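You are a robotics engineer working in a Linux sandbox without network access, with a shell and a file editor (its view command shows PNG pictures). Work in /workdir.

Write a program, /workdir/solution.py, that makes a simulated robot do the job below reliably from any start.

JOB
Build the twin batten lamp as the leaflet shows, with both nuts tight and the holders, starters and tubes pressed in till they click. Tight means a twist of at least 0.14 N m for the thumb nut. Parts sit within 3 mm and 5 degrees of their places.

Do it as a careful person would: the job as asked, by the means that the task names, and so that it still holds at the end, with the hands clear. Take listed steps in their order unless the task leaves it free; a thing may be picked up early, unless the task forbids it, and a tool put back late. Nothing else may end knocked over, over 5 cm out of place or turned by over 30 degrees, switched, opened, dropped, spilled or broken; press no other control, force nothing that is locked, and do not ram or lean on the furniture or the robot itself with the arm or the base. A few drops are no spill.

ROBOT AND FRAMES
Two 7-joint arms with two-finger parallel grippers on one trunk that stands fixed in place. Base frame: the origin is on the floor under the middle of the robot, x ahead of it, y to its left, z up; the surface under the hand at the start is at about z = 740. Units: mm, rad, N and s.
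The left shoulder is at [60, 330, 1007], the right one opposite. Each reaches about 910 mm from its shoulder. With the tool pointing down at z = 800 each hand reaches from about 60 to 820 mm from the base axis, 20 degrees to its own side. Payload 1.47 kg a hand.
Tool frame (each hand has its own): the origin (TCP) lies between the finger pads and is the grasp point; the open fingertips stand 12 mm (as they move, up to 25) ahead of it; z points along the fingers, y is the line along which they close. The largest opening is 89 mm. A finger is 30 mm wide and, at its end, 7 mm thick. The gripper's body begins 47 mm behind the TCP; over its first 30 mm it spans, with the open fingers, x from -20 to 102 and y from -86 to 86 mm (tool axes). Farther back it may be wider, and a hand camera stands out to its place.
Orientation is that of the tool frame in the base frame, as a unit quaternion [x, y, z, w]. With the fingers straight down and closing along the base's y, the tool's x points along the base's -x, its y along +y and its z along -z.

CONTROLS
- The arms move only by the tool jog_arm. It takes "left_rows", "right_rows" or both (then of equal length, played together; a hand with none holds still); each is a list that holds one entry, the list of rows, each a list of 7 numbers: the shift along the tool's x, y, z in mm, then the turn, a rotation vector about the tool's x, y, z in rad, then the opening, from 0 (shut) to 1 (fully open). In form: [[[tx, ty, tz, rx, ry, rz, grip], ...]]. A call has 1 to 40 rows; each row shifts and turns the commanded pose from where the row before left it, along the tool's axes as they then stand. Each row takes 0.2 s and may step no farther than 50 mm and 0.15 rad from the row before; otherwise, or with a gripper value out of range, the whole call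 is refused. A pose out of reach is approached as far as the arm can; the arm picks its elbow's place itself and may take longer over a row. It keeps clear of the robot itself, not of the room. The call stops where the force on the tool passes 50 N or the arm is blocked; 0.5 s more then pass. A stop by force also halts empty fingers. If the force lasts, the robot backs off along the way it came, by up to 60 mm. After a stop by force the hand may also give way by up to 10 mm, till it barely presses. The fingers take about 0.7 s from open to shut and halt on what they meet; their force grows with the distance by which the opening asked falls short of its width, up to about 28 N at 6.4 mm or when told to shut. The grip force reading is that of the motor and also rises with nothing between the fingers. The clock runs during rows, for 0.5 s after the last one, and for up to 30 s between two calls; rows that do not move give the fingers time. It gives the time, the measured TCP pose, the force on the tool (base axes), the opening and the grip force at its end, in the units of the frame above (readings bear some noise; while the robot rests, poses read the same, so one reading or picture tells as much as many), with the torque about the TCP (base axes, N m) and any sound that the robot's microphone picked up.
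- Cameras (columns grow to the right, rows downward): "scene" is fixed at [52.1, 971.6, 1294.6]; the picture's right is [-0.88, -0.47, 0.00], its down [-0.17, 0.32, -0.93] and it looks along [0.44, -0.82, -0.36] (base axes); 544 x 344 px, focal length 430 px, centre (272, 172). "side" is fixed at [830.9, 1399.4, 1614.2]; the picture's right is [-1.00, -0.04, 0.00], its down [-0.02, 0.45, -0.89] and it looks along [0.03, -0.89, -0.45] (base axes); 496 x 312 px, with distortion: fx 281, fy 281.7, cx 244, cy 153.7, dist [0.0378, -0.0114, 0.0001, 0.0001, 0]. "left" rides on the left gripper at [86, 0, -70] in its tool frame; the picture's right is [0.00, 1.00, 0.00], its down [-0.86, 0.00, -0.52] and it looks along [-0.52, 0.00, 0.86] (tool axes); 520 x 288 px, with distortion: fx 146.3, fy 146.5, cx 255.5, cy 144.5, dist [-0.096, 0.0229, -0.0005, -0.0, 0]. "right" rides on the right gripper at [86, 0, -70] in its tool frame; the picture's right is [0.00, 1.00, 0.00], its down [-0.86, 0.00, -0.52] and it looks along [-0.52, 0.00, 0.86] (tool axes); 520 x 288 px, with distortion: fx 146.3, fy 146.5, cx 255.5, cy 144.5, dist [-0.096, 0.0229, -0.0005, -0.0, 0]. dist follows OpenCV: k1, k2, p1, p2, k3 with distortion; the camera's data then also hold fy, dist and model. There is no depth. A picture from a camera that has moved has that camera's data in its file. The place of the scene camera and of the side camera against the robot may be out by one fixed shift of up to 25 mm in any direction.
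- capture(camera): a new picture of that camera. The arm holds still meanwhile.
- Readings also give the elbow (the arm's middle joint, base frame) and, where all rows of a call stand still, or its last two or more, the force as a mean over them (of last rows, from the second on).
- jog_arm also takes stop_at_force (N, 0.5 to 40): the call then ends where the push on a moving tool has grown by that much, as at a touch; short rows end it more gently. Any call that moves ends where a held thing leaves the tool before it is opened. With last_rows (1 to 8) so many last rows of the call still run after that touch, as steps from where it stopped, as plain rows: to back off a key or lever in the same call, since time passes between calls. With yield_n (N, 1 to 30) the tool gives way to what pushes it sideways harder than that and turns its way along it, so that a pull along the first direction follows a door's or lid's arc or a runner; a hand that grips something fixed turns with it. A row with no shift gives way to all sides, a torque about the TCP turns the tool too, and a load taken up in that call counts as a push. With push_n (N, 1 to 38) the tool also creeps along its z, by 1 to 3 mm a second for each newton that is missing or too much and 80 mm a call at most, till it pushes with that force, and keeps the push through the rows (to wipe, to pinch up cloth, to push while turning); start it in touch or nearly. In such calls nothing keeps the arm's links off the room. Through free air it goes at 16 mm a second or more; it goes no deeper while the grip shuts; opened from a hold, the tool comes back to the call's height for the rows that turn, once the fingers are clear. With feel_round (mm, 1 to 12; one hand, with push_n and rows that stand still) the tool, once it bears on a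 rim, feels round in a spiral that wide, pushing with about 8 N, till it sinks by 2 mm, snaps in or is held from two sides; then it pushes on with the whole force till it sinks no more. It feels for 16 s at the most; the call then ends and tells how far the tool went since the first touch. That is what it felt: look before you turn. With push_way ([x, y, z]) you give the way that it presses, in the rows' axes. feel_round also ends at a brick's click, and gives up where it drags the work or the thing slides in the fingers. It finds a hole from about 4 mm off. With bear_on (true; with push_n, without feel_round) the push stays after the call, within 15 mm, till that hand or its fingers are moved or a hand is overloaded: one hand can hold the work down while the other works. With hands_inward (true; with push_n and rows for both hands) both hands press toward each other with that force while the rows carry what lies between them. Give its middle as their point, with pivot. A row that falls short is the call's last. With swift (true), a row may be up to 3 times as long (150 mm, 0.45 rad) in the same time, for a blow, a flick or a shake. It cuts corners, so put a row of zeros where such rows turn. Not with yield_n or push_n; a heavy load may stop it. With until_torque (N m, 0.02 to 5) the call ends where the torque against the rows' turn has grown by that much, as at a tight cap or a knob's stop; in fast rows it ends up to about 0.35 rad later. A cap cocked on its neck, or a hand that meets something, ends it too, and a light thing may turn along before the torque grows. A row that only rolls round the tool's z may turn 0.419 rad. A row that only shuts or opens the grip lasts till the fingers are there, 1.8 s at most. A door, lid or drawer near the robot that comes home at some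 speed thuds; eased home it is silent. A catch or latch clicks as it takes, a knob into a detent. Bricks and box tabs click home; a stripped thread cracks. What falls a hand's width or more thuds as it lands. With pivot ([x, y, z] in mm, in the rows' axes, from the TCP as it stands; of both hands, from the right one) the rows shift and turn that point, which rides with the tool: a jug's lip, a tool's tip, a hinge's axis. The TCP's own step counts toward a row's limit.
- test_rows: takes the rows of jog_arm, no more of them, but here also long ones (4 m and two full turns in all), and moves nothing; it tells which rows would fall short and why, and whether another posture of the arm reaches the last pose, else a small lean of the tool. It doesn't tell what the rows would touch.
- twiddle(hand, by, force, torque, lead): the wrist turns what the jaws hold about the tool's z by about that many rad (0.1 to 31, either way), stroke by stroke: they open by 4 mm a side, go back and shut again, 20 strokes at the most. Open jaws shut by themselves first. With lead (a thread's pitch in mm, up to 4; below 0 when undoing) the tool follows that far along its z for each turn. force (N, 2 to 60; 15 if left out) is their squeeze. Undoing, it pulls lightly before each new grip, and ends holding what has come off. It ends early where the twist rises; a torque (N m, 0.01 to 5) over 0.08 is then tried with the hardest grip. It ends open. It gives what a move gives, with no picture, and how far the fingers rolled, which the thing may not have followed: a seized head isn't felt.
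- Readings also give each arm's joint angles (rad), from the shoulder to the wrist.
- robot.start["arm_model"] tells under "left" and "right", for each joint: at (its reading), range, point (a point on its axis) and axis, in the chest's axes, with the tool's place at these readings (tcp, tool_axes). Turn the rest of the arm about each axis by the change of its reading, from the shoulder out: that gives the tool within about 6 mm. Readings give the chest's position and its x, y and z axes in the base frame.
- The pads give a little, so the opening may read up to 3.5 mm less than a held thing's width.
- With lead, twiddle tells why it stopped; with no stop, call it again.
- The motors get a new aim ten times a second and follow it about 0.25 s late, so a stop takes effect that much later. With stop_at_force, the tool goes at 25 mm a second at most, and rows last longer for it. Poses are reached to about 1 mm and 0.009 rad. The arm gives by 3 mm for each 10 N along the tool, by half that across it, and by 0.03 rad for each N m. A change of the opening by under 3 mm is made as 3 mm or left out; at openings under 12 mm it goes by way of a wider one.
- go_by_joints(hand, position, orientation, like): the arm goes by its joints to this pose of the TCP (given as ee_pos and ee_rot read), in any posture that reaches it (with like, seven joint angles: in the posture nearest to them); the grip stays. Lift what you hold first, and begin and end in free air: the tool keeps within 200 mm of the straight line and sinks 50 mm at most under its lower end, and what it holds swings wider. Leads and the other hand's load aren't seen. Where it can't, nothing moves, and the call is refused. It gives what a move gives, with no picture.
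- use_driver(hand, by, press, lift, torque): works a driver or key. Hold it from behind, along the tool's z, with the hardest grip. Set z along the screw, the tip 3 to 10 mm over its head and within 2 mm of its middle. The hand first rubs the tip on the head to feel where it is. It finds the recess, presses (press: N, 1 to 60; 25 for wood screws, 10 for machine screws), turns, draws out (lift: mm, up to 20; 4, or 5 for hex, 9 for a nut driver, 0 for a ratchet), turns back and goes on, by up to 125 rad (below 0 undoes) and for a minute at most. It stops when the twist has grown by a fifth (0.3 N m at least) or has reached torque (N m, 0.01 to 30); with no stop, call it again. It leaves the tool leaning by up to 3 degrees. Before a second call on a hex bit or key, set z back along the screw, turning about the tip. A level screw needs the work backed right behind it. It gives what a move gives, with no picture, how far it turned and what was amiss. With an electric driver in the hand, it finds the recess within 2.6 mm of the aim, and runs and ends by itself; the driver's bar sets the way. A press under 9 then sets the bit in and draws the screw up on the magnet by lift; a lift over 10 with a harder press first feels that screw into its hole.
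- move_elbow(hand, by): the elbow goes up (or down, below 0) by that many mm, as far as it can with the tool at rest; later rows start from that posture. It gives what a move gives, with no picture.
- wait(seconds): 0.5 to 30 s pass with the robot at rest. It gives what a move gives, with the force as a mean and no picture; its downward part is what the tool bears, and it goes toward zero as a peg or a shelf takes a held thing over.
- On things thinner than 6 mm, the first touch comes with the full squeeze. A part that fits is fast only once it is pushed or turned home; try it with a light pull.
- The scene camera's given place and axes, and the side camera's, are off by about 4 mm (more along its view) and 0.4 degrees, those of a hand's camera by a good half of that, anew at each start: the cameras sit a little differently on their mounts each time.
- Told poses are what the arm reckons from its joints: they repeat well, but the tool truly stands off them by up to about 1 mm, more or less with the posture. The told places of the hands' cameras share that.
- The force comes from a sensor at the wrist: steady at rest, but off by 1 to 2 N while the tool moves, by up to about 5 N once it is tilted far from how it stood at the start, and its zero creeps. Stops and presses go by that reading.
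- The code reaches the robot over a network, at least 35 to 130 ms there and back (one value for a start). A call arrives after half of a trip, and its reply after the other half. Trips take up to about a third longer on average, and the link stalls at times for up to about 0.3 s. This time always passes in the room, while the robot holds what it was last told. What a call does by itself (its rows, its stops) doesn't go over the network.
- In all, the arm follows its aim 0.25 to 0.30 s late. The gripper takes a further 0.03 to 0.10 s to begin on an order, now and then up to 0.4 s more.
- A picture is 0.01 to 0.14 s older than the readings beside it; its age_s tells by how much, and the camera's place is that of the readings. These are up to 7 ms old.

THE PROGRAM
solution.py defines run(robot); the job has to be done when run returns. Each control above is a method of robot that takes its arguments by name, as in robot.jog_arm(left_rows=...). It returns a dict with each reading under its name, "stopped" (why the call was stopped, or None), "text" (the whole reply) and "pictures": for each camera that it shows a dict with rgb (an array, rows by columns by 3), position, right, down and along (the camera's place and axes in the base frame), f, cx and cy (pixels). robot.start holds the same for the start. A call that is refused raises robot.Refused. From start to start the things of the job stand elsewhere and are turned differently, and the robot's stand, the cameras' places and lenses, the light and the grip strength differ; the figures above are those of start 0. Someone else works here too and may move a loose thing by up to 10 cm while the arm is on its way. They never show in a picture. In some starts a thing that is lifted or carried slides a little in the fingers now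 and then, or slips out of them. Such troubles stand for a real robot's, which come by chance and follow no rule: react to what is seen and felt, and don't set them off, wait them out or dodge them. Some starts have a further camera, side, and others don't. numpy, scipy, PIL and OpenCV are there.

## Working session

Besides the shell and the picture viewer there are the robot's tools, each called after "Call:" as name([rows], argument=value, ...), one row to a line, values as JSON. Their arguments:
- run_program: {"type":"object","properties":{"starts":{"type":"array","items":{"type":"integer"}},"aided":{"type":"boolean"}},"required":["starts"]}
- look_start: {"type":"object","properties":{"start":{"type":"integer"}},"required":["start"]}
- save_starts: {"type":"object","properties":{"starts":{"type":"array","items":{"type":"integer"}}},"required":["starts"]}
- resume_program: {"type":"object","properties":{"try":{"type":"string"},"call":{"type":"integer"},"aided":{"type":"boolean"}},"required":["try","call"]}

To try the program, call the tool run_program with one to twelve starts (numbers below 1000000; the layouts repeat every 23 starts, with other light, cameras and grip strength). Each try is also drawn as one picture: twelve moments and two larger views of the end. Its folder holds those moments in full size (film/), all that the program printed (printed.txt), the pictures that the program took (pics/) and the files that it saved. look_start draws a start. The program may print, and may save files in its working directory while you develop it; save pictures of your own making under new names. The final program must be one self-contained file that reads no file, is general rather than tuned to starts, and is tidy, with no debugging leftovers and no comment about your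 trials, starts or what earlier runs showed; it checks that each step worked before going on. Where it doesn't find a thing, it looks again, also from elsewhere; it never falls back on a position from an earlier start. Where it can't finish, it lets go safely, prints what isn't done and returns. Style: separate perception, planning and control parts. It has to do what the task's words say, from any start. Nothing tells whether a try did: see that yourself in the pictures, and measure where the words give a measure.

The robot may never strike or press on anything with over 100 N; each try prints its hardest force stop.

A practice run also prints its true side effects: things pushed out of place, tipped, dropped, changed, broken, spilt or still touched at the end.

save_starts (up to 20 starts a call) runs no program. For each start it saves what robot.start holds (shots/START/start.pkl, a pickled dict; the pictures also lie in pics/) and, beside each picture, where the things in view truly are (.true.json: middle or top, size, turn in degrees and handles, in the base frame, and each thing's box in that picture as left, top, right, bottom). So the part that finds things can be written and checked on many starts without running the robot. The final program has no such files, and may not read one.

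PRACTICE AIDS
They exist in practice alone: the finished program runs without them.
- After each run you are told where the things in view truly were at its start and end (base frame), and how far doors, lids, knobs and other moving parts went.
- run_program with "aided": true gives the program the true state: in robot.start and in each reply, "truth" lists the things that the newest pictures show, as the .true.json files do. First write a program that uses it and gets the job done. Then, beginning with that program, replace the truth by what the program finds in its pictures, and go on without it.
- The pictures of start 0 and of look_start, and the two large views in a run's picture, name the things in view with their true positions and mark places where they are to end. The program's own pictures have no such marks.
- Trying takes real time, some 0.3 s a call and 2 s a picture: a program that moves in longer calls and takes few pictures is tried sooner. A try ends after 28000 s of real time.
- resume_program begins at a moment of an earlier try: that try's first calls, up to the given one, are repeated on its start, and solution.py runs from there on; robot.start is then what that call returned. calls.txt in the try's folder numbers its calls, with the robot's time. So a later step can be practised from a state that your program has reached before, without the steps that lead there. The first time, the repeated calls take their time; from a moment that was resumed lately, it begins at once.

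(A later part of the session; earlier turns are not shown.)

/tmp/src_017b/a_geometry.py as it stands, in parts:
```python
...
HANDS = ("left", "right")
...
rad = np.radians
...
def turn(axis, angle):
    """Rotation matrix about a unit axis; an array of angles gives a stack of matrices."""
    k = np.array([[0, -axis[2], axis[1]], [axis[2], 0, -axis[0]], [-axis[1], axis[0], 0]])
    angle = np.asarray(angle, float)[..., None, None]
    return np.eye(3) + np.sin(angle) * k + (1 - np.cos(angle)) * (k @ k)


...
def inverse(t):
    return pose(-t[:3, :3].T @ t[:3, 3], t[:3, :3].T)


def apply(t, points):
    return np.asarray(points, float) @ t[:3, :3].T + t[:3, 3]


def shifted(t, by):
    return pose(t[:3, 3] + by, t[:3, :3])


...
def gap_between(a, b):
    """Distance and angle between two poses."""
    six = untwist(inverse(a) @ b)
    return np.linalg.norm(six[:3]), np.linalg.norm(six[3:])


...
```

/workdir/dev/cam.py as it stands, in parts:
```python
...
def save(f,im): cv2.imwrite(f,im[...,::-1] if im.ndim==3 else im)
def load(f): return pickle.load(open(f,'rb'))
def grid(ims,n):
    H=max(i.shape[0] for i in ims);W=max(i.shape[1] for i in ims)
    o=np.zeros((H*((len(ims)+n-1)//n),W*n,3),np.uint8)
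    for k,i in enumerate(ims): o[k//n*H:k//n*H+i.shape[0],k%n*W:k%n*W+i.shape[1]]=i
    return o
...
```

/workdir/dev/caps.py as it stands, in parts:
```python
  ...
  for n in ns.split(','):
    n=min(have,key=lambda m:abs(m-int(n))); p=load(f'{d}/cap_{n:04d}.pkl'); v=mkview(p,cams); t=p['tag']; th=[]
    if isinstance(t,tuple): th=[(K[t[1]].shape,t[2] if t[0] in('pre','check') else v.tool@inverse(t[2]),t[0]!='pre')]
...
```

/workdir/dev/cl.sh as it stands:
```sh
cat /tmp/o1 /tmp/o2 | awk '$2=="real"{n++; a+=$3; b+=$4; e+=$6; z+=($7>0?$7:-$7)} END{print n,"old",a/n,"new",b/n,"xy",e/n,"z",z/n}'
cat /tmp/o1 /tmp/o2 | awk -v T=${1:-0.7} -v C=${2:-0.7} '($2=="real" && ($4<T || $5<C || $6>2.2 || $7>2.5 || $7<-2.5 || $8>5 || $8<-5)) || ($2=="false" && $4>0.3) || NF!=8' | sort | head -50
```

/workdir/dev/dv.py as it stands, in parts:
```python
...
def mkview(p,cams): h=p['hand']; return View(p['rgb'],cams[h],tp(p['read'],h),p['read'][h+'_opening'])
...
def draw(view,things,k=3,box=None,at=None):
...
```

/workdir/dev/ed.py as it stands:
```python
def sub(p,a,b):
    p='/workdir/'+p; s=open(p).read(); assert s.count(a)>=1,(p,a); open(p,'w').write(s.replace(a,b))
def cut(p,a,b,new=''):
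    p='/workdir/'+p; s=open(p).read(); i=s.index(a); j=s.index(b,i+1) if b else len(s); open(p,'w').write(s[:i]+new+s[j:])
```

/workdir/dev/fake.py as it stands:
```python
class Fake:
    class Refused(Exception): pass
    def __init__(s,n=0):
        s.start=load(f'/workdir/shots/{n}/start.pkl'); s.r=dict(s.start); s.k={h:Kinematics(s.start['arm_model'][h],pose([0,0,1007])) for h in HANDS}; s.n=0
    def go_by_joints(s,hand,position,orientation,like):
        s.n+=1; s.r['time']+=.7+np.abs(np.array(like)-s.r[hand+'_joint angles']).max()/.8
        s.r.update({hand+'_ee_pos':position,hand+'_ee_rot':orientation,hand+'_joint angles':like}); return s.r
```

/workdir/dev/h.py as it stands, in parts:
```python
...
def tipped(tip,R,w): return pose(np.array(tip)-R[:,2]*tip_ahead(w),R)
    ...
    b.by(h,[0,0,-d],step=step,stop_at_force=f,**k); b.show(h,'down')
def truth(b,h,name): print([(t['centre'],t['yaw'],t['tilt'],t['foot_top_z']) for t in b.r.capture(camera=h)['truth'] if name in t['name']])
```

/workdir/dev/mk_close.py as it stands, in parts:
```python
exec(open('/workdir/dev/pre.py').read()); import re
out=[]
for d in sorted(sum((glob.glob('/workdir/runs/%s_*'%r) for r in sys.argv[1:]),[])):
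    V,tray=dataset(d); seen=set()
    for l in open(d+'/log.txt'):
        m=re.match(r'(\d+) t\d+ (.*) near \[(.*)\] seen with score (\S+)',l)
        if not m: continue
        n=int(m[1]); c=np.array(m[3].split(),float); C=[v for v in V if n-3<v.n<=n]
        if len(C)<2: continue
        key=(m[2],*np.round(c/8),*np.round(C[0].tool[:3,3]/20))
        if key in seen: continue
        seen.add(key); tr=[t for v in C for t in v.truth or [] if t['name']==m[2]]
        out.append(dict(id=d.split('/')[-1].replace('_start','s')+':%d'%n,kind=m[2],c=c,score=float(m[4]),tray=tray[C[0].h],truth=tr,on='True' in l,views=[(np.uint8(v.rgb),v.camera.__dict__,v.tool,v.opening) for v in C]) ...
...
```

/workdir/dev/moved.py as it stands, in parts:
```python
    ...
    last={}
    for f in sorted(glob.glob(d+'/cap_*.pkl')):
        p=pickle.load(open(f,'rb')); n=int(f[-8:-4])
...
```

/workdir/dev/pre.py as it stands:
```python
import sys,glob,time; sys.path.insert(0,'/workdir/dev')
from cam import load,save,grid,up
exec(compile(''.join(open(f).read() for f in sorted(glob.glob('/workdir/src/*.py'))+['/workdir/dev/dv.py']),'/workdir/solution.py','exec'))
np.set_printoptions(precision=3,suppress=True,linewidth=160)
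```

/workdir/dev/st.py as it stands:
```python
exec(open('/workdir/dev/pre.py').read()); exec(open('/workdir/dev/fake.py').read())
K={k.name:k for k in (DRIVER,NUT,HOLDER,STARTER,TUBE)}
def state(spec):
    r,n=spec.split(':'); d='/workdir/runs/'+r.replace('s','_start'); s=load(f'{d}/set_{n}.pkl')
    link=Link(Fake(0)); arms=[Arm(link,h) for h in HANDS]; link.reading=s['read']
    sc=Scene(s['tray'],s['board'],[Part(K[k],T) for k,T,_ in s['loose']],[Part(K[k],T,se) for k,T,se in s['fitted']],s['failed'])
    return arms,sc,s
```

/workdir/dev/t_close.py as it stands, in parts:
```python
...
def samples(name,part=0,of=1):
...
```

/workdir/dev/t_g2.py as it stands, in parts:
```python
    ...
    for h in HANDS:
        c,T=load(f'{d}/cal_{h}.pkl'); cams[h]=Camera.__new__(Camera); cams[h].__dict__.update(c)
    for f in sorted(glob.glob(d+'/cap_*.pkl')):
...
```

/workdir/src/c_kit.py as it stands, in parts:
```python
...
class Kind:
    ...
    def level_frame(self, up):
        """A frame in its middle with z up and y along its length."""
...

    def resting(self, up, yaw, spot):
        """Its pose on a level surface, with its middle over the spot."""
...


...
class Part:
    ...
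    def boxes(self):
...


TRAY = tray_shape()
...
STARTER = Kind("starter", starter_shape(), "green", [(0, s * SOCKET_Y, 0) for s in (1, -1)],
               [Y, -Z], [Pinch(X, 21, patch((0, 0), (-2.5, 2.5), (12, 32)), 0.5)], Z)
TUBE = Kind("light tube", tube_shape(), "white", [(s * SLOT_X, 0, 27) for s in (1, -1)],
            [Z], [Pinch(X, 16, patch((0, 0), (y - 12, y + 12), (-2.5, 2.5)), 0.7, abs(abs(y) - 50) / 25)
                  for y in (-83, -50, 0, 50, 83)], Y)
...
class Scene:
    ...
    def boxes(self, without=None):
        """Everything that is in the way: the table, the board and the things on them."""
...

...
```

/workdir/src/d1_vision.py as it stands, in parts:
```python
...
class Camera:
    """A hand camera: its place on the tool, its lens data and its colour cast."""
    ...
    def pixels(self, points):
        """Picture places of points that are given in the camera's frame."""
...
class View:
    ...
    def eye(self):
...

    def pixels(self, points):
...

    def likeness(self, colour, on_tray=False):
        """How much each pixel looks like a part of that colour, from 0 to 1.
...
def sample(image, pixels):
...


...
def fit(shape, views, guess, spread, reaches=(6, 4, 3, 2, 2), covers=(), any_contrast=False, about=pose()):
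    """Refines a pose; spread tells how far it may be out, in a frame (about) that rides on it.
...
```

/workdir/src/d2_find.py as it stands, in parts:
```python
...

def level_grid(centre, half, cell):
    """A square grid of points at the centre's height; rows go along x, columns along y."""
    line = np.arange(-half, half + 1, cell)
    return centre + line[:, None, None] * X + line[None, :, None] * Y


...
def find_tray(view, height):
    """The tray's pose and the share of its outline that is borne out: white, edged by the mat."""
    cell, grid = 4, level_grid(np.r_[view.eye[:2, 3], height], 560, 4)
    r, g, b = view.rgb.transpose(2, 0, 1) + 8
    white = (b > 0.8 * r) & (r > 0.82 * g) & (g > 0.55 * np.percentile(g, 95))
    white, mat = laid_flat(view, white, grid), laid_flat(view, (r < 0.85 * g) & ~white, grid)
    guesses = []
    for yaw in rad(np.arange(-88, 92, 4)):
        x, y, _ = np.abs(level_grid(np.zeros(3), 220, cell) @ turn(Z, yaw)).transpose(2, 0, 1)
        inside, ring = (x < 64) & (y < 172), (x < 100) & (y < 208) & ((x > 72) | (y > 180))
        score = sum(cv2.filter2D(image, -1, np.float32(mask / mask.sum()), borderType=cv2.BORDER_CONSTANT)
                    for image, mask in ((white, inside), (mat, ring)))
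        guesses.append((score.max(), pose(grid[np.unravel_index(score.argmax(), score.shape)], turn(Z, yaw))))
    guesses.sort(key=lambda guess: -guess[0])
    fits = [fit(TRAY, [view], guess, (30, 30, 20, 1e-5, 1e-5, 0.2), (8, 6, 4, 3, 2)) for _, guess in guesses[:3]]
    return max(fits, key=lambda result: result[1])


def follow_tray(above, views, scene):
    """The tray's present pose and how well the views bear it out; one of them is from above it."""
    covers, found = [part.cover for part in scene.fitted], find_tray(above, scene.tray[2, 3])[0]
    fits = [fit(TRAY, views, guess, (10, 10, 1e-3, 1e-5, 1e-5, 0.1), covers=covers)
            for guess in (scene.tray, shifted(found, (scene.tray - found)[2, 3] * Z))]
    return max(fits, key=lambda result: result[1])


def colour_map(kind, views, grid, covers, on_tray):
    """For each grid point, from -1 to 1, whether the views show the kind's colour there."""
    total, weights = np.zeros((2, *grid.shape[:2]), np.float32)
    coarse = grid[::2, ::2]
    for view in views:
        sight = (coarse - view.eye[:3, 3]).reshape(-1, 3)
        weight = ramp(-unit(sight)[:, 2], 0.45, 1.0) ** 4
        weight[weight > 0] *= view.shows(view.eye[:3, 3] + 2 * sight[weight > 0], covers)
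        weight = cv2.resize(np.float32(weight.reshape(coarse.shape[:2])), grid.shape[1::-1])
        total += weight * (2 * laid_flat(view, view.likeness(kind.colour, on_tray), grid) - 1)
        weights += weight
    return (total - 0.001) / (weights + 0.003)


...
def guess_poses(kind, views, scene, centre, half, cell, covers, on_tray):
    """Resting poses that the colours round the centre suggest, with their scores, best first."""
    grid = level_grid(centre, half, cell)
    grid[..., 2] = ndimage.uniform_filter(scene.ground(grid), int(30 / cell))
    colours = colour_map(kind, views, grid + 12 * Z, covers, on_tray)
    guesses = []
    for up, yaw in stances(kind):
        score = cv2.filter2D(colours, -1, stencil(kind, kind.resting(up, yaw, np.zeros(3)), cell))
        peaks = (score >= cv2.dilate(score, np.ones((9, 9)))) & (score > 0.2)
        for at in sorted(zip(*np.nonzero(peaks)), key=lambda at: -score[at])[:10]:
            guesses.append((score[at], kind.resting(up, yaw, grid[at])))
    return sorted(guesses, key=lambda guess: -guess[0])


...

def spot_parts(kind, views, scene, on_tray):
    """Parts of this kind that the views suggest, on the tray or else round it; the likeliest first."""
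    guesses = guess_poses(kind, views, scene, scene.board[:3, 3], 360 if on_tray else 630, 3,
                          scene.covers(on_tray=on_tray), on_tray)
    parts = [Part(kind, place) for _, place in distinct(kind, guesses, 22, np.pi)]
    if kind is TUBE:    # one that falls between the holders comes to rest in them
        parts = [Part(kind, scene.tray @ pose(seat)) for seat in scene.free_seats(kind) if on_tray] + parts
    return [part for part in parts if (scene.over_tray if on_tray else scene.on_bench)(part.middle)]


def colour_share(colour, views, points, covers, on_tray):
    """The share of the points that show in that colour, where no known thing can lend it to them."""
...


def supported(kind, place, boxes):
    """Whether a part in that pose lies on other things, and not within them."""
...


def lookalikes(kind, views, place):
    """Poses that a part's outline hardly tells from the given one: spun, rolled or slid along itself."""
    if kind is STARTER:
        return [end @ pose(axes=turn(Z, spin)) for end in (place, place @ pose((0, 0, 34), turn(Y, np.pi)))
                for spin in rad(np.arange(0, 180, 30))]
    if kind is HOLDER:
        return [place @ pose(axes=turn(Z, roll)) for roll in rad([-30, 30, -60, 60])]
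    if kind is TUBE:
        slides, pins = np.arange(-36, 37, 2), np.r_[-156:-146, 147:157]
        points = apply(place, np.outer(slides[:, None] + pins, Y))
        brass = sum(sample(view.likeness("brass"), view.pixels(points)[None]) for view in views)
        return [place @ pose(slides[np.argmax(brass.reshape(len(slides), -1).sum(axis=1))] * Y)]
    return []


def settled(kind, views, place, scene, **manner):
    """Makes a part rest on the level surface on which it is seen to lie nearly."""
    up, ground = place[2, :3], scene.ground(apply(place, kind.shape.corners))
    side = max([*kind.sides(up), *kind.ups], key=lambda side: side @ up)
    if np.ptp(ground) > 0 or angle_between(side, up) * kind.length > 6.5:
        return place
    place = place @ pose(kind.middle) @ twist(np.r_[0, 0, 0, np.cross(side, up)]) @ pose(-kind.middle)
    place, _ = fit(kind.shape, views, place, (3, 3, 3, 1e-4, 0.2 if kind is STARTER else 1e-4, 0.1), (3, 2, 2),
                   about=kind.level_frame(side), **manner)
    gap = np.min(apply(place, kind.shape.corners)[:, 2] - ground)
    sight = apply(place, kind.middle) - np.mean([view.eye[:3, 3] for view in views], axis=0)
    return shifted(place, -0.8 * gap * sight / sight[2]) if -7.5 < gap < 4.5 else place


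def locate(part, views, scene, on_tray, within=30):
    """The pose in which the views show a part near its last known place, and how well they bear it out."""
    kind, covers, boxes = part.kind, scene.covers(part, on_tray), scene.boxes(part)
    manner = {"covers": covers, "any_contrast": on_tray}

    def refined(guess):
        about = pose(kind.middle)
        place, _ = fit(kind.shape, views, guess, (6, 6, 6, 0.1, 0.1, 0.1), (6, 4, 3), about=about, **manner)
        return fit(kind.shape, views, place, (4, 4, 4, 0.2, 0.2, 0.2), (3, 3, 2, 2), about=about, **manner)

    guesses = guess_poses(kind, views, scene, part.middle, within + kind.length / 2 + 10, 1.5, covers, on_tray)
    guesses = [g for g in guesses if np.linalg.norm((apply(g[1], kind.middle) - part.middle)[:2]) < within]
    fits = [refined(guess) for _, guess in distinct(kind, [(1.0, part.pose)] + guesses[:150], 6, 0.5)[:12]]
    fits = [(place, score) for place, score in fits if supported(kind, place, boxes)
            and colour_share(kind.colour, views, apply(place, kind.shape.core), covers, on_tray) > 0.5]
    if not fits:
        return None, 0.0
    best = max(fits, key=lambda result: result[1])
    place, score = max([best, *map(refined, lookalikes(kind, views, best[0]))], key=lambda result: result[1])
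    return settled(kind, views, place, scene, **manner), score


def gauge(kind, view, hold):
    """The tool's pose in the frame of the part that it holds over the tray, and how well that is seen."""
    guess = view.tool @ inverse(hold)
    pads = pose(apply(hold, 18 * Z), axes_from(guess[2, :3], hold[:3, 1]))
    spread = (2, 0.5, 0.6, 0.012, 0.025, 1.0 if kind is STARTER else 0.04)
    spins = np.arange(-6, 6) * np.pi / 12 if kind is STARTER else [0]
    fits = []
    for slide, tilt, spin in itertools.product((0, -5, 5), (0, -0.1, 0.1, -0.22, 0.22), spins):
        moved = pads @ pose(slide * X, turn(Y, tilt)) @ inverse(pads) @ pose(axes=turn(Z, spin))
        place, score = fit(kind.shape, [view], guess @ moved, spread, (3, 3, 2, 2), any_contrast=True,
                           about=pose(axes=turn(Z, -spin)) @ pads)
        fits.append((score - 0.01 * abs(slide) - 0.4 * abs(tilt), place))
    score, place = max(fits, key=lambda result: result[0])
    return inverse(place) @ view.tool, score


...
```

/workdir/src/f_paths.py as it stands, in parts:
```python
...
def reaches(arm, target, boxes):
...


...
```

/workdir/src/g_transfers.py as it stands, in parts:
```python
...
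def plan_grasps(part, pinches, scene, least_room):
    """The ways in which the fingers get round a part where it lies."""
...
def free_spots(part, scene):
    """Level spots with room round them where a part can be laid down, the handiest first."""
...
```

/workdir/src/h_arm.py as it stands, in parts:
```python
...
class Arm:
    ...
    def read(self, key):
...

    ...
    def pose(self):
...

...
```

View /tmp/a.png

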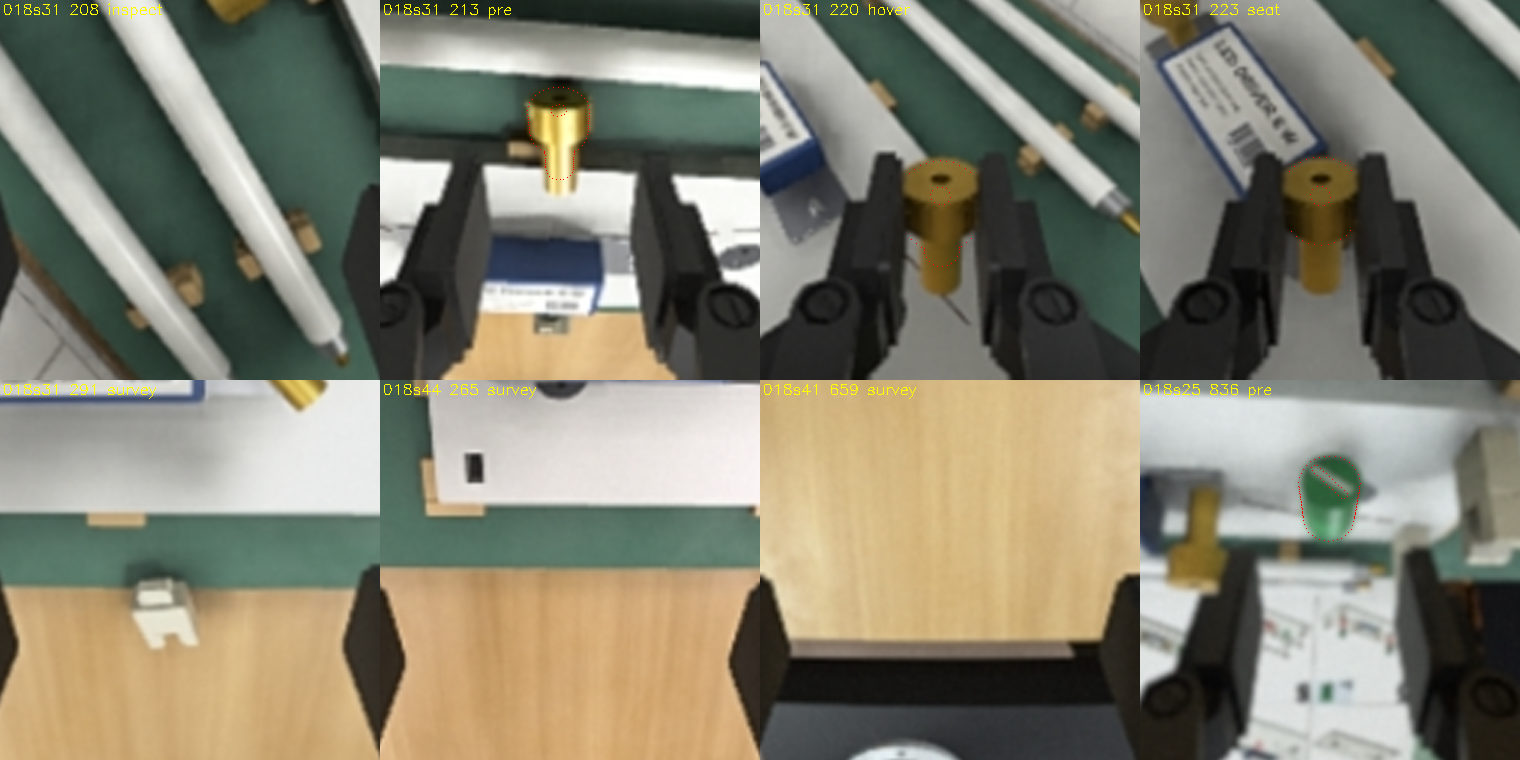

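```bash
cd /workdir; export OMP_NUM_THREADS=1; cat > dev/at.py <<'E'
# at.py "018s31:208:nut ..." k box cols : crop on the true part nearest to the camera's foot
exec(open('/workdir/dev/pre.py').read()); ims=[]; k,box,cols=map(int,sys.argv[2:5])
for spec in sys.argv[1].split():
    r,n,name=spec.split(':'); d='/workdir/runs/'+r.replace('s','_start'); cams={}
    for h in HANDS: c,T=load(f'{d}/cal_{h}.pkl'); cams[h]=Camera.__new__(Camera); cams[h].__dict__.update(c)
    n=min((int(f.split('_')[-1][:-4]) for f in glob.glob(d+'/cap_*.pkl')),key=lambda m:abs(m-int(n))); p=load(f'{d}/cap_{n:04d}.pkl'); v=mkview(p,cams)
    t=min((t for t in p['truth'] if name in t['name']),key=lambda t:np.linalg.norm((t['centre']-v.eye[:3,3])[:2]))
    im=draw(v,[],k=k,box=box,at=v.pixels(np.array([t['centre']]))[0]); cv2.putText(im,'%s %d tilt %d'%(r,n,t['tilt']),(2,14),0,.5,(255,255,0),1); ims.append(im); print(spec,t['centre'],t['tilt'],t['foot_top_z'])
save('/tmp/a.png',grid(ims,cols))
E
python3 dev/at.py "018s31:208:nut 018s31:291:nut 018s44:265:driver 018s41:613:starter" 3 190 4
ls runs/018_start41/set_*; cat > /tmp/t.py <<'E'
exec(open('/workdir/dev/st.py').read())
f=sorted(glob.glob('/workdir/runs/018_start41/set_*'))[-1].split('_')[-1][:-4]
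arms,sc,s=state('018s41:'+f); p=[p for p in sc.loose if p.kind is STARTER][0]
for q in sc.loose: print(q.kind.name,apply(inverse(sc.tray),q.middle),q.pose[:3,2],q.pose[:3,1])
for room in (1.5,.4,-1,-3):
    G=plan_grasps(p,p.kind.pinches,sc,room); print(room,len(G),sum(any(reaches(a,p.pose@g.hold,sc.boxes(p)) for a in arms) for g in G[::5]))
print(apply(inverse(sc.tray),free_spots(p,sc)[:4]))
E
python3 /tmp/t.py; for k in driver nut holder starter "light tube"; do echo $k; cat runs/01[678]_*/log.txt | awk -v k="$k" '/==/{c=index($0,k)>0} c&&$3=="gauge"{printf "%.2f\n", int($4*20)/20}' | sort | uniq -c | tr -s ' \n' ' '; echo; done
```

```text
018s31:208:nut [625.0, 102.0, 769.0] 107 [750.0, 789.0]
018s31:291:nut [542.0, 55.0, 786.0] 94 [771.0, 801.0]
018s44:265:driver [612.0, 138.0, 787.0] 25 [768.0, 807.0]
018s41:613:starter [695.0, 72.0, 764.0] 90 [750.0, 779.0]
runs/018_start41/set_414.pkl
runs/018_start41/set_495.pkl
runs/018_start41/set_509.pkl
runs/018_start41/set_527.pkl
runs/018_start41/set_547.pkl
runs/018_start41/set_562.pkl
runs/018_start41/set_578.pkl
runs/018_start41/set_596.pkl
runs/018_start41/set_615.pkl
runs/018_start41/set_630.pkl
runs/018_start41/set_645.pkl
runs/018_start41/set_659.pkl
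runs/018_start41/set_673.pkl
light tube [123.063  -1.262   2.46 ] [-0.085 -0.     0.996] [-0.001  1.    -0.   ]
light tube [175.266   0.107   1.524] [0.696 0.    0.718] [ 0.001 -1.     0.   ]
starter [99.114 63.436 -3.734] [0.258 0.966 0.   ] [ 0.46  -0.123 -0.879]
1.5 0 0
0.4 0 0
-1 0 0
-3 0 0
[[-190.    0.  -28.]
 [-190.   60.  -28.]
 [-190.  -60.  -28.]
 [-190.  120.  -28.]]
driver
 2 0.70 12 0.75 11 0.80 3 0.85 1 0.90 
nut
 3 0.45 1 0.55 2 0.60 4 0.65 4 0.70 7 0.75 11 0.80 12 0.85 16 0.90 
holder
 1 0.50 6 0.60 13 0.65 17 0.70 31 0.75 26 0.80 6 0.85 
starter
 1 0.45 2 0.60 3 0.65 5 0.70 10 0.75 14 0.80 14 0.85 
light tube
 1 0.50 5 0.55 3 0.60 7 0.65 5 0.70 3 0.75 1 0.80 1 0.85 
```

View /tmp/a.png

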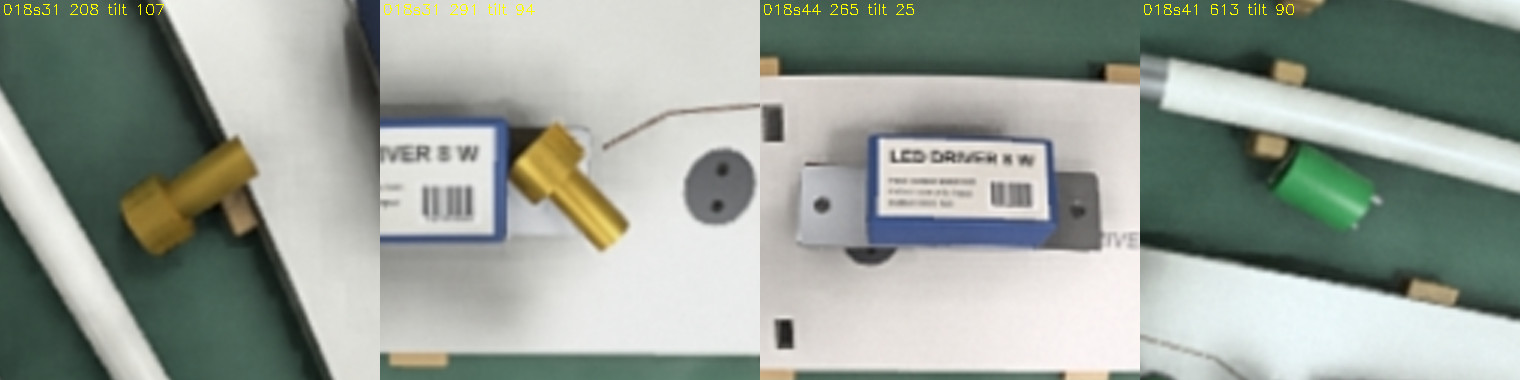

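```bash
cd /workdir; python3 dev/sm.py 018 | sed 's/ ![0-9]*:follo[^!]*//g; s/ ![0-9]*:DROP[^!]*![0-9]*:SETBA dropped/ DROP/' | grep -v "^ \|^Type\|^$\|DROP *$" | awk '/^#/{print; next} {n=gsub(/\|/,"|"); if(n>1 || /!/ || /H[+-]/ || /g0\.[345]/ || /p0\.[23]/ || /c0\.[234]/) print}' | cut -c1-235; grep -A1 gauge runs/018_start25/log.txt | grep -B1 room | cut -c1-150
```

```text
# 018_start23
86 driv l  p0.74 !100:CRASH [0] if ways else APPROACH * Z) !100:END real 259
# 018_start25
331 nut l  p0.74 g0.82(2.0,5,-1) !341:room -3.0567239322092874 laid-0.1 !349:SETBA the thumb nut sits badly in the fingers
391 nut l  p0.73 g0.75(1.5,5,-1) !400:room -4.919091819957455 laid0.1 !407:SETBA the thumb nut sits badly in the fingers
455 nut r  p0.69 g0.83(0.2,1,-0) ref0.6 (0.3 0.8|8.1) F10/4>(0.1 0.3|4.7) F4/1 P-4.7 c0.78 tw18.7 tw18.9 tw0.3 c0.86
677 hold l  p0.70 g0.77(0.3,1,-0) ref9.9 (1.1 -1.7|9.0) (0.4 1.6|9.2) (-0.1 0.5|9.2) (-0.1 -1.6|7.8) F17/4 P+0.1 c0.46
832 star l  p0.54 !845:CRASH d !845:END real 2321
# 018_start27
741 star r  p0.49 g0.80(0.1,0,-8) ref8.2 (-0.1 0.3|6.6) F10/4>(-0.0 0.4|1.7) F27/4 P+0.5 c0.53
811 tube r  p0.90 g0.65(0.1,0,0) (0.4 0.5|-0.8) F22/7 P+-1.0 c0.81 !839:END real 2359
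# 018_start29
85 driv l  p0.70 DROP!180:SETBA no lamp driver is to be seen
389 nut r  p0.78 g0.90(2.4,0,-0) ref0.1 (-0.3 1.1|7.9) F11/5>(-0.1 0.6|4.8) F4/1 P-4.9 c0.84 tw18.9 tw18.9 tw0.0 c0.87
478 hold r  p0.54 g0.73(0.6,1,3) ref11.4 (1.3 0.5|7.1) F24/5 P+-0.9 c0.49
788 tube l  p0.88 g0.67(1.9,2,-1) (0.9 1.1|10.3) F10/2>(1.1 0.3|8.6) F34/6 P-7.6 c0.49 tray0.84 F42/6 H-13.3 F12/1 H+0.8 c0.72 !860:END real 2542
# 018_start31
210 nut l  p0.48 g0.46(8.0,12,0) ref-2.8 (-1.2 -3.0|-0.3) (0.6 2.8|2.8) F1/0 P-2.8 c0.22 c0.15 !246:SETBA the thumb nut is not in its seat!297:SETBA no thumb nut is to be seen!349:SETBA no thumb nut is to be seen!394:SETBA no thumb nut
# 018_start33
296 nut r  p0.74 !309:CRASH [0] if ways else APPROACH * Z) !309:END real 901
# 018_start34
217 nut l  p0.77 !226:SETBA tool; the commanded pose is now the measured one
424 hold r  p0.71 g0.82(0.7,0,-0) ref12.0 (-0.3 -0.5|9.1) (0.6 0.9|7.2) F22/4 P+0.1 c0.60
480 hold l  p0.72 !493:CRASH d !493:END real 1538
# 018_start35
219 hold r  p0.77 !231:CRASH d !231:END real 1067
# 018_start37
323 hold r  p0.76 !335:CRASH d !335:END real 1204
# 018_start39
86 driv l  p0.01 !89:SETBA the lamp driver is not where it was
276 hold l  p0.80 !280:block [1.09 0.66 0.2 ] g0.86(0.9,1,1) ref5.3 (0.2 0.1|6.6) F12/2 P+0.1 c0.54
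591 tube l  p0.72 g0.59(1.6,2,-1) (-0.0 -0.3|11.9) F10/2>(0.6 -0.7|10.5) (0.1 1.5|11.5) F12/3>(0.1 0.7|11.5) (1.0 -0.8|11.4) F11/3>(0.5 -0.9|7.8) F24/6 P+-1.8 c0.56
642 tube l  p0.86 g0.74(0.3,0,-0) (0.5 0.1|-0.2) F15/4 P+0.0 c0.79 !669:END real 2033
# 018_start41
462 star r  p0.70 g0.79(0.8,1,6) ref8.1 (0.1 0.0|1.6) F24/5 P+0.4 c0.62 !495:SETBA the fingers can get at no starter!509:SETBA the fingers can get at no starter!527:SETBA the fingers can get at no starter!547:SETBA the fingers can get 
# 018_start44
85 driv l  p0.03 !88:SETBA the lamp driver is not where it was
151 driv l  p0.81 DROP!271:SETBA no lamp driver is to be seen!374:SETBA no lamp driver is to be seen!477:SETBA no lamp driver is to be seen!575:SETBA no lamp driver is to be seen!679:SETBA no lamp driver is to be seen!791:SETBA no lamp
341 t622 gauge 0.82 [-1.42  1.41 -0.33  4.63  1.56 -0.81] ([584.0, -112.0, 847.0], -129.0, 5)
341 t622 room -3.0567239322092874
--
400 t713 gauge 0.75 [-1.25  0.88 -0.22  4.88  1.48 -0.89] ([664.0, -111.0, 847.0], -131.0, 4)
400 t713 room -4.919091819957455
```

```bash
cd /workdir; for r in 015 016 017 018; do python3 dev/sm.py $r nut; done | grep -o " P-[0-9.]*" | cut -c4- | sort -n | uniq -c | tr -s ' \n' ' '; echo; for r in 016 017 018; do python3 dev/sm.py $r nut; done | grep "g0\.[345]" | cut -c1-200; cat > /tmp/e.py <<'E'
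exec(open('/workdir/dev/ed.py').read())
cut('src/d2_find.py','def lookalikes(','def settled(','''def tipped(kind, place):
    """The poses that a part takes if one of its ends or sides comes to lie on something."""
    level = kind.level_frame(place[2, :3])
    axes = [] if kind is TUBE else [X] if kind.vivid else [X, Y]
    return [place @ level @ pose(4 * Z, turn(axis, angle)) @ inverse(level)
            for axis in axes for angle in rad([-40, -20, -7, 7, 20, 40])]


def lookalikes(kind, views, place):
    """The poses that a part's outline hardly tells from the given one, since only its pins differ."""
    if kind is STARTER:
        return [end @ pose(axes=turn(Z, spin)) for end in (place, place @ pose((0, 0, 34), turn(Y, np.pi)))
                for spin in rad(np.arange(0, 180, 30))]
    if kind is TUBE:
        slides, pins = np.arange(-36, 37, 2), np.r_[-156:-146, 147:157]
        points = apply(place, np.outer(slides[:, None] + pins, Y))
        brass = sum(sample(view.likeness("brass"), view.pixels(points)[None]) for view in views)
        return [place @ pose(slides[np.argmax(brass.reshape(len(slides), -1).sum(axis=1))] * Y)]
    return []


''')
cut('src/d2_find.py','    guesses = guess_poses(kind, views, scene, part.middle','def gauge(','''    def sound(place):
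        points = apply(place, kind.shape.core)
        return supported(kind, place, boxes) and colour_share(kind.colour, views, points, covers, on_tray) > 0.5

    guesses = guess_poses(kind, views, scene, part.middle, within + kind.length / 2 + 10, 1.5, covers, on_tray)
    guesses = [guess for guess in guesses if np.linalg.norm((apply(guess, kind.middle) - part.middle)[:2]) < within]
    fits = ranked(map(refined, distinct(kind, [part.pose] + guesses[:150], 6, 0.5)[:12]))
    for count in (3, 1):
        for place in distinct(kind, [place for place, score in fits if score > 0.15], 3, 0.2)[:count]:
            fits = ranked([*fits, *map(refined, tipped(kind, place))])
    best = next((result for result in fits if sound(result[0])), None)
    if best is None:
        return None, 0.0
    place, score = ranked([best, *map(refined, lookalikes(kind, views, best[0]))])[0]
    return settled(kind, views, place, scene, **manner), score


''')
sub('src/d2_find.py','''def level_grid(''','''def ranked(results):
    """Pairs of a pose and its score, the best first."""
    return sorted(results, key=lambda result: -result[1])


def level_grid(''')
cut('src/d2_find.py','        guesses.append((score.max()','def follow_tray','''        guesses.append((pose(grid[np.unravel_index(score.argmax(), score.shape)], turn(Z, yaw)), score.max()))
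    return ranked(fit(TRAY, [view], guess, (30, 30, 20, 1e-5, 1e-5, 0.2), (8, 6, 4, 3, 2))
                  for guess, _ in ranked(guesses)[:3])[0]


''')
cut('src/d2_find.py','    fits = [fit(TRAY, views','def colour_map','''    return ranked(fit(TRAY, views, guess, (10, 10, 1e-3, 1e-5, 1e-5, 0.1), covers=covers)
                  for guess in (scene.tray, shifted(found, (scene.tray - found)[2, 3] * Z)))[0]


''')
cut('src/d2_find.py','            guesses.append((score[at]','def spot_parts','''            guesses.append((kind.resting(up, yaw, grid[at]), score[at]))
    return [place for place, _ in ranked(guesses)]


def distinct(kind, places, distance, angle):
    """Drops each pose that lies that near to an earlier one."""
    kept = []
    for place in places:
        middle = apply(place, kind.middle)
        if not any(np.linalg.norm(middle - apply(other, kind.middle)) < distance
                   and gap_between(place, other)[1] <= angle for other in kept):
            kept.append(place)
    return kept


''')
sub('src/d2_find.py','suggest, with their scores, best first.','suggest, the likeliest first.')
sub('src/d2_find.py','for _, place in distinct(kind, guesses, 22','for place in distinct(kind, guesses, 22')
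sub('src/d2_find.py','''        fits.append((score - 0.01 * abs(slide) - 0.4 * abs(tilt), place))
    score, place = max(fits, key=lambda result: result[0])
''','''        fits.append((place, score - 0.01 * abs(slide) - 0.4 * abs(tilt)))
    place, score = ranked(fits)[0]
''')
sub('src/d2_find.py','[X] if kind.vivid else [X, Y]','[X, Y] if kind.spin is None else [X]')
E
python3 /tmp/e.py; export OMP_NUM_THREADS=1; python3 dev/mk_close.py 017 018;  for k in nut driver; do (timeout 280 python3 dev/t_close.py $k 0 2 > /tmp/o1 2>&1 & timeout 280 python3 dev/t_close.py $k 1 2 > /tmp/o2 2>&1; wait); sh dev/cl.sh 0.66 0.75; cat /tmp/o1 /tmp/o2 | awk '$2=="real" && $4-$3>0.15' | head -12; done
```

```text
 1 2.8 1 4.1 2 4.2 2 4.3 3 4.4 7 4.5 6 4.6 17 4.7 9 4.8 1 4.9 1 5.0 1 5.1 1 6.3 1 6.4 
118 nut l  p0.73 g0.47(5.1,0,-0) ref2.9 (-0.2 -0.7|-0.1) (-0.2 0.0|-0.1) (0.5 0.7|-0.1) (1.7 0.4|-0.1) (1.3 0.5|-0.1) (1.0 0.6|-0.5) -0.2 -0.3 -0.5 -0.1 -0.2 -0.1 -0.3 -0.3 -0.6 -0.2 g0.46(1.1,0,-0) r
120 nut l  p0.69 g0.61(0.5,0,-0) ref3.5 (0.3 1.1|8.9) (0.3 -0.2|8.9) (-0.2 0.5|9.1) (-1.1 -0.2|8.9) (-0.7 -1.2|8.7) (1.0 0.6|9.0) 8.6 8.8 9.0 8.8 8.7 8.7 8.6 8.9 9.1 8.7 g0.56(0.7,0,0) ref-0.0 (0.2 0.
210 nut l  p0.48 g0.46(8.0,12,0) ref-2.8 (-1.2 -3.0|-0.3) (0.6 2.8|2.8) F1/0 P-2.8 c0.22 c0.15 !246:SETBA the thumb nut is not in its seat !260:follo 0.74 [ 0.1  -0.1   0.31] !297:SETBA no thumb nut i
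862
117 old 0.725983 new 0.771282 xy 0.896581 z 0.786325
017s18:115 real 0.63 0.63 1.00 1.4 -0.7 -1
017s22:195 real 0.76 0.76 1.00 1.1 5.3 -5
017s22:56 real 0.52 0.61 1.00 1.0 2.2 -4
017s7:51 real 0.76 0.77 1.00 0.8 2.0 -11
018s23:55 real 0.65 0.65 1.00 0.7 -0.5 -5
018s29:285 real 0.64 0.64 1.00 1.2 0.6 -1
018s29:54 real 0.57 0.58 0.99 1.2 0.3 -1
018s44:650 real 0.79 0.79 0.95 2.5 0.9 -1
018s31:210 real 0.6 0.77 1.00 0.2 2.0 3
018s31:293 real 0.36 0.78 1.00 0.4 1.6 -3
018s31:349 real 0.37 0.72 1.00 0.5 1.2 1
017s17:211 real 0.0 0.81 1.00 1.2 0.7 -1
017s18:150 real 0.0 0.70 0.96 2.2 -0.0 -1
017s22:60 real 0.0 0.79 1.00 0.9 0.1 0
018s31:195 real 0.59 0.77 1.00 0.3 2.3 4
018s31:297 real 0.37 0.69 1.00 0.9 1.6 3
018s31:537 real 0.3 0.79 1.00 0.5 1.3 3
68 old 0.729706 new 0.757353 xy 1.23088 z 0.810294
017s15:192 false 0.2 0.39 0.76 0.0 0.0 0
017s16:206 false 0.0 0.45 0.70 0.0 0.0 0
017s16:210 false 0.17 0.57 0.67 0.0 0.0 0
017s16:481 false 0.24 0.40 0.80 0.0 0.0 0
017s16:592 false 0.06 0.38 0.68 0.0 0.0 0
018s29:217 false 0.0 0.46 0.86 0.0 0.0 0
018s29:254 real 0.64 0.64 1.00 1.4 -2.8 -4
018s39:113 real 0.72 0.72 1.00 0.2 3.0 1
018s44:267 real 0.42 0.64 1.00 2.0 -1.4 -1
018s44:271 real 0.32 0.43 0.76 32.7 -8.7 4
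018s44:374 real 0.35 0.65 1.00 1.7 -1.1 -1
018s44:791 real 0.34 0.63 1.00 2.0 -1.2 -1
018s44:374 real 0.35 0.65 1.00 1.7 -1.1 -1
018s44:679 real 0.5 0.69 1.00 1.8 -0.2 -2
018s29:180 real 0.44 0.66 1.00 0.8 -1.3 -3
018s29:250 real 0.38 0.66 1.00 1.1 -1.7 -3
018s44:267 real 0.42 0.64 1.00 2.0 -1.4 -1
018s44:791 real 0.34 0.63 1.00 2.0 -1.2 -1
```

```bash
cd /workdir; ls; wc -l src/*.py; cat dev/x.sh; ls dev; ls runs | tail -15
```

```text
data
dev
dump.py
dump2.py
pics
runs
shots
solution.py
src
start0
   91 src/a_geometry.py
  132 src/b_shapes.py
  252 src/c_kit.py
  182 src/d1_vision.py
  218 src/d2_find.py
   92 src/e_kinematics.py
   92 src/f_paths.py
  211 src/g_transfers.py
  167 src/h_arm.py
  177 src/i_cell.py
  234 src/j_skills.py
  114 src/k_job.py
 1962 total
cd /workdir; cat src/*.py dev/hook.py "$@" > solution.py
at.py
base.py
base2.py
cam.py
cams0.pkl
caps.py
cl.sh
drop.py
dv.py
e1.py
e2.py
e3.py
e4.py
e5.py
e6.py
e_drop.py
e_inject.py
ed.py
fake.py
fix0.pkl
h.py
hook.py
layouts.pkl
lint.py
mk_close.py
mk_layouts.py
moved.py
p.sh
pre.py
show.py
sm.py
st.py
t_cal.py
t_cal2.py
t_cal3.py
t_close.py
t_drop.py
t_g.py
t_g2.py
t_hand.py
t_kin.py
t_loc.py
t_m.py
t_m2.py
t_mid.py
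t_plan.py
t_sur.py
t_tilt.py
v0.py
x.sh
017_start21
017_start22
017_start7
018_start23
018_start25
018_start27
018_start29
018_start31
018_start33
018_start34
018_start35
018_start37
018_start39
018_start41
018_start44
```

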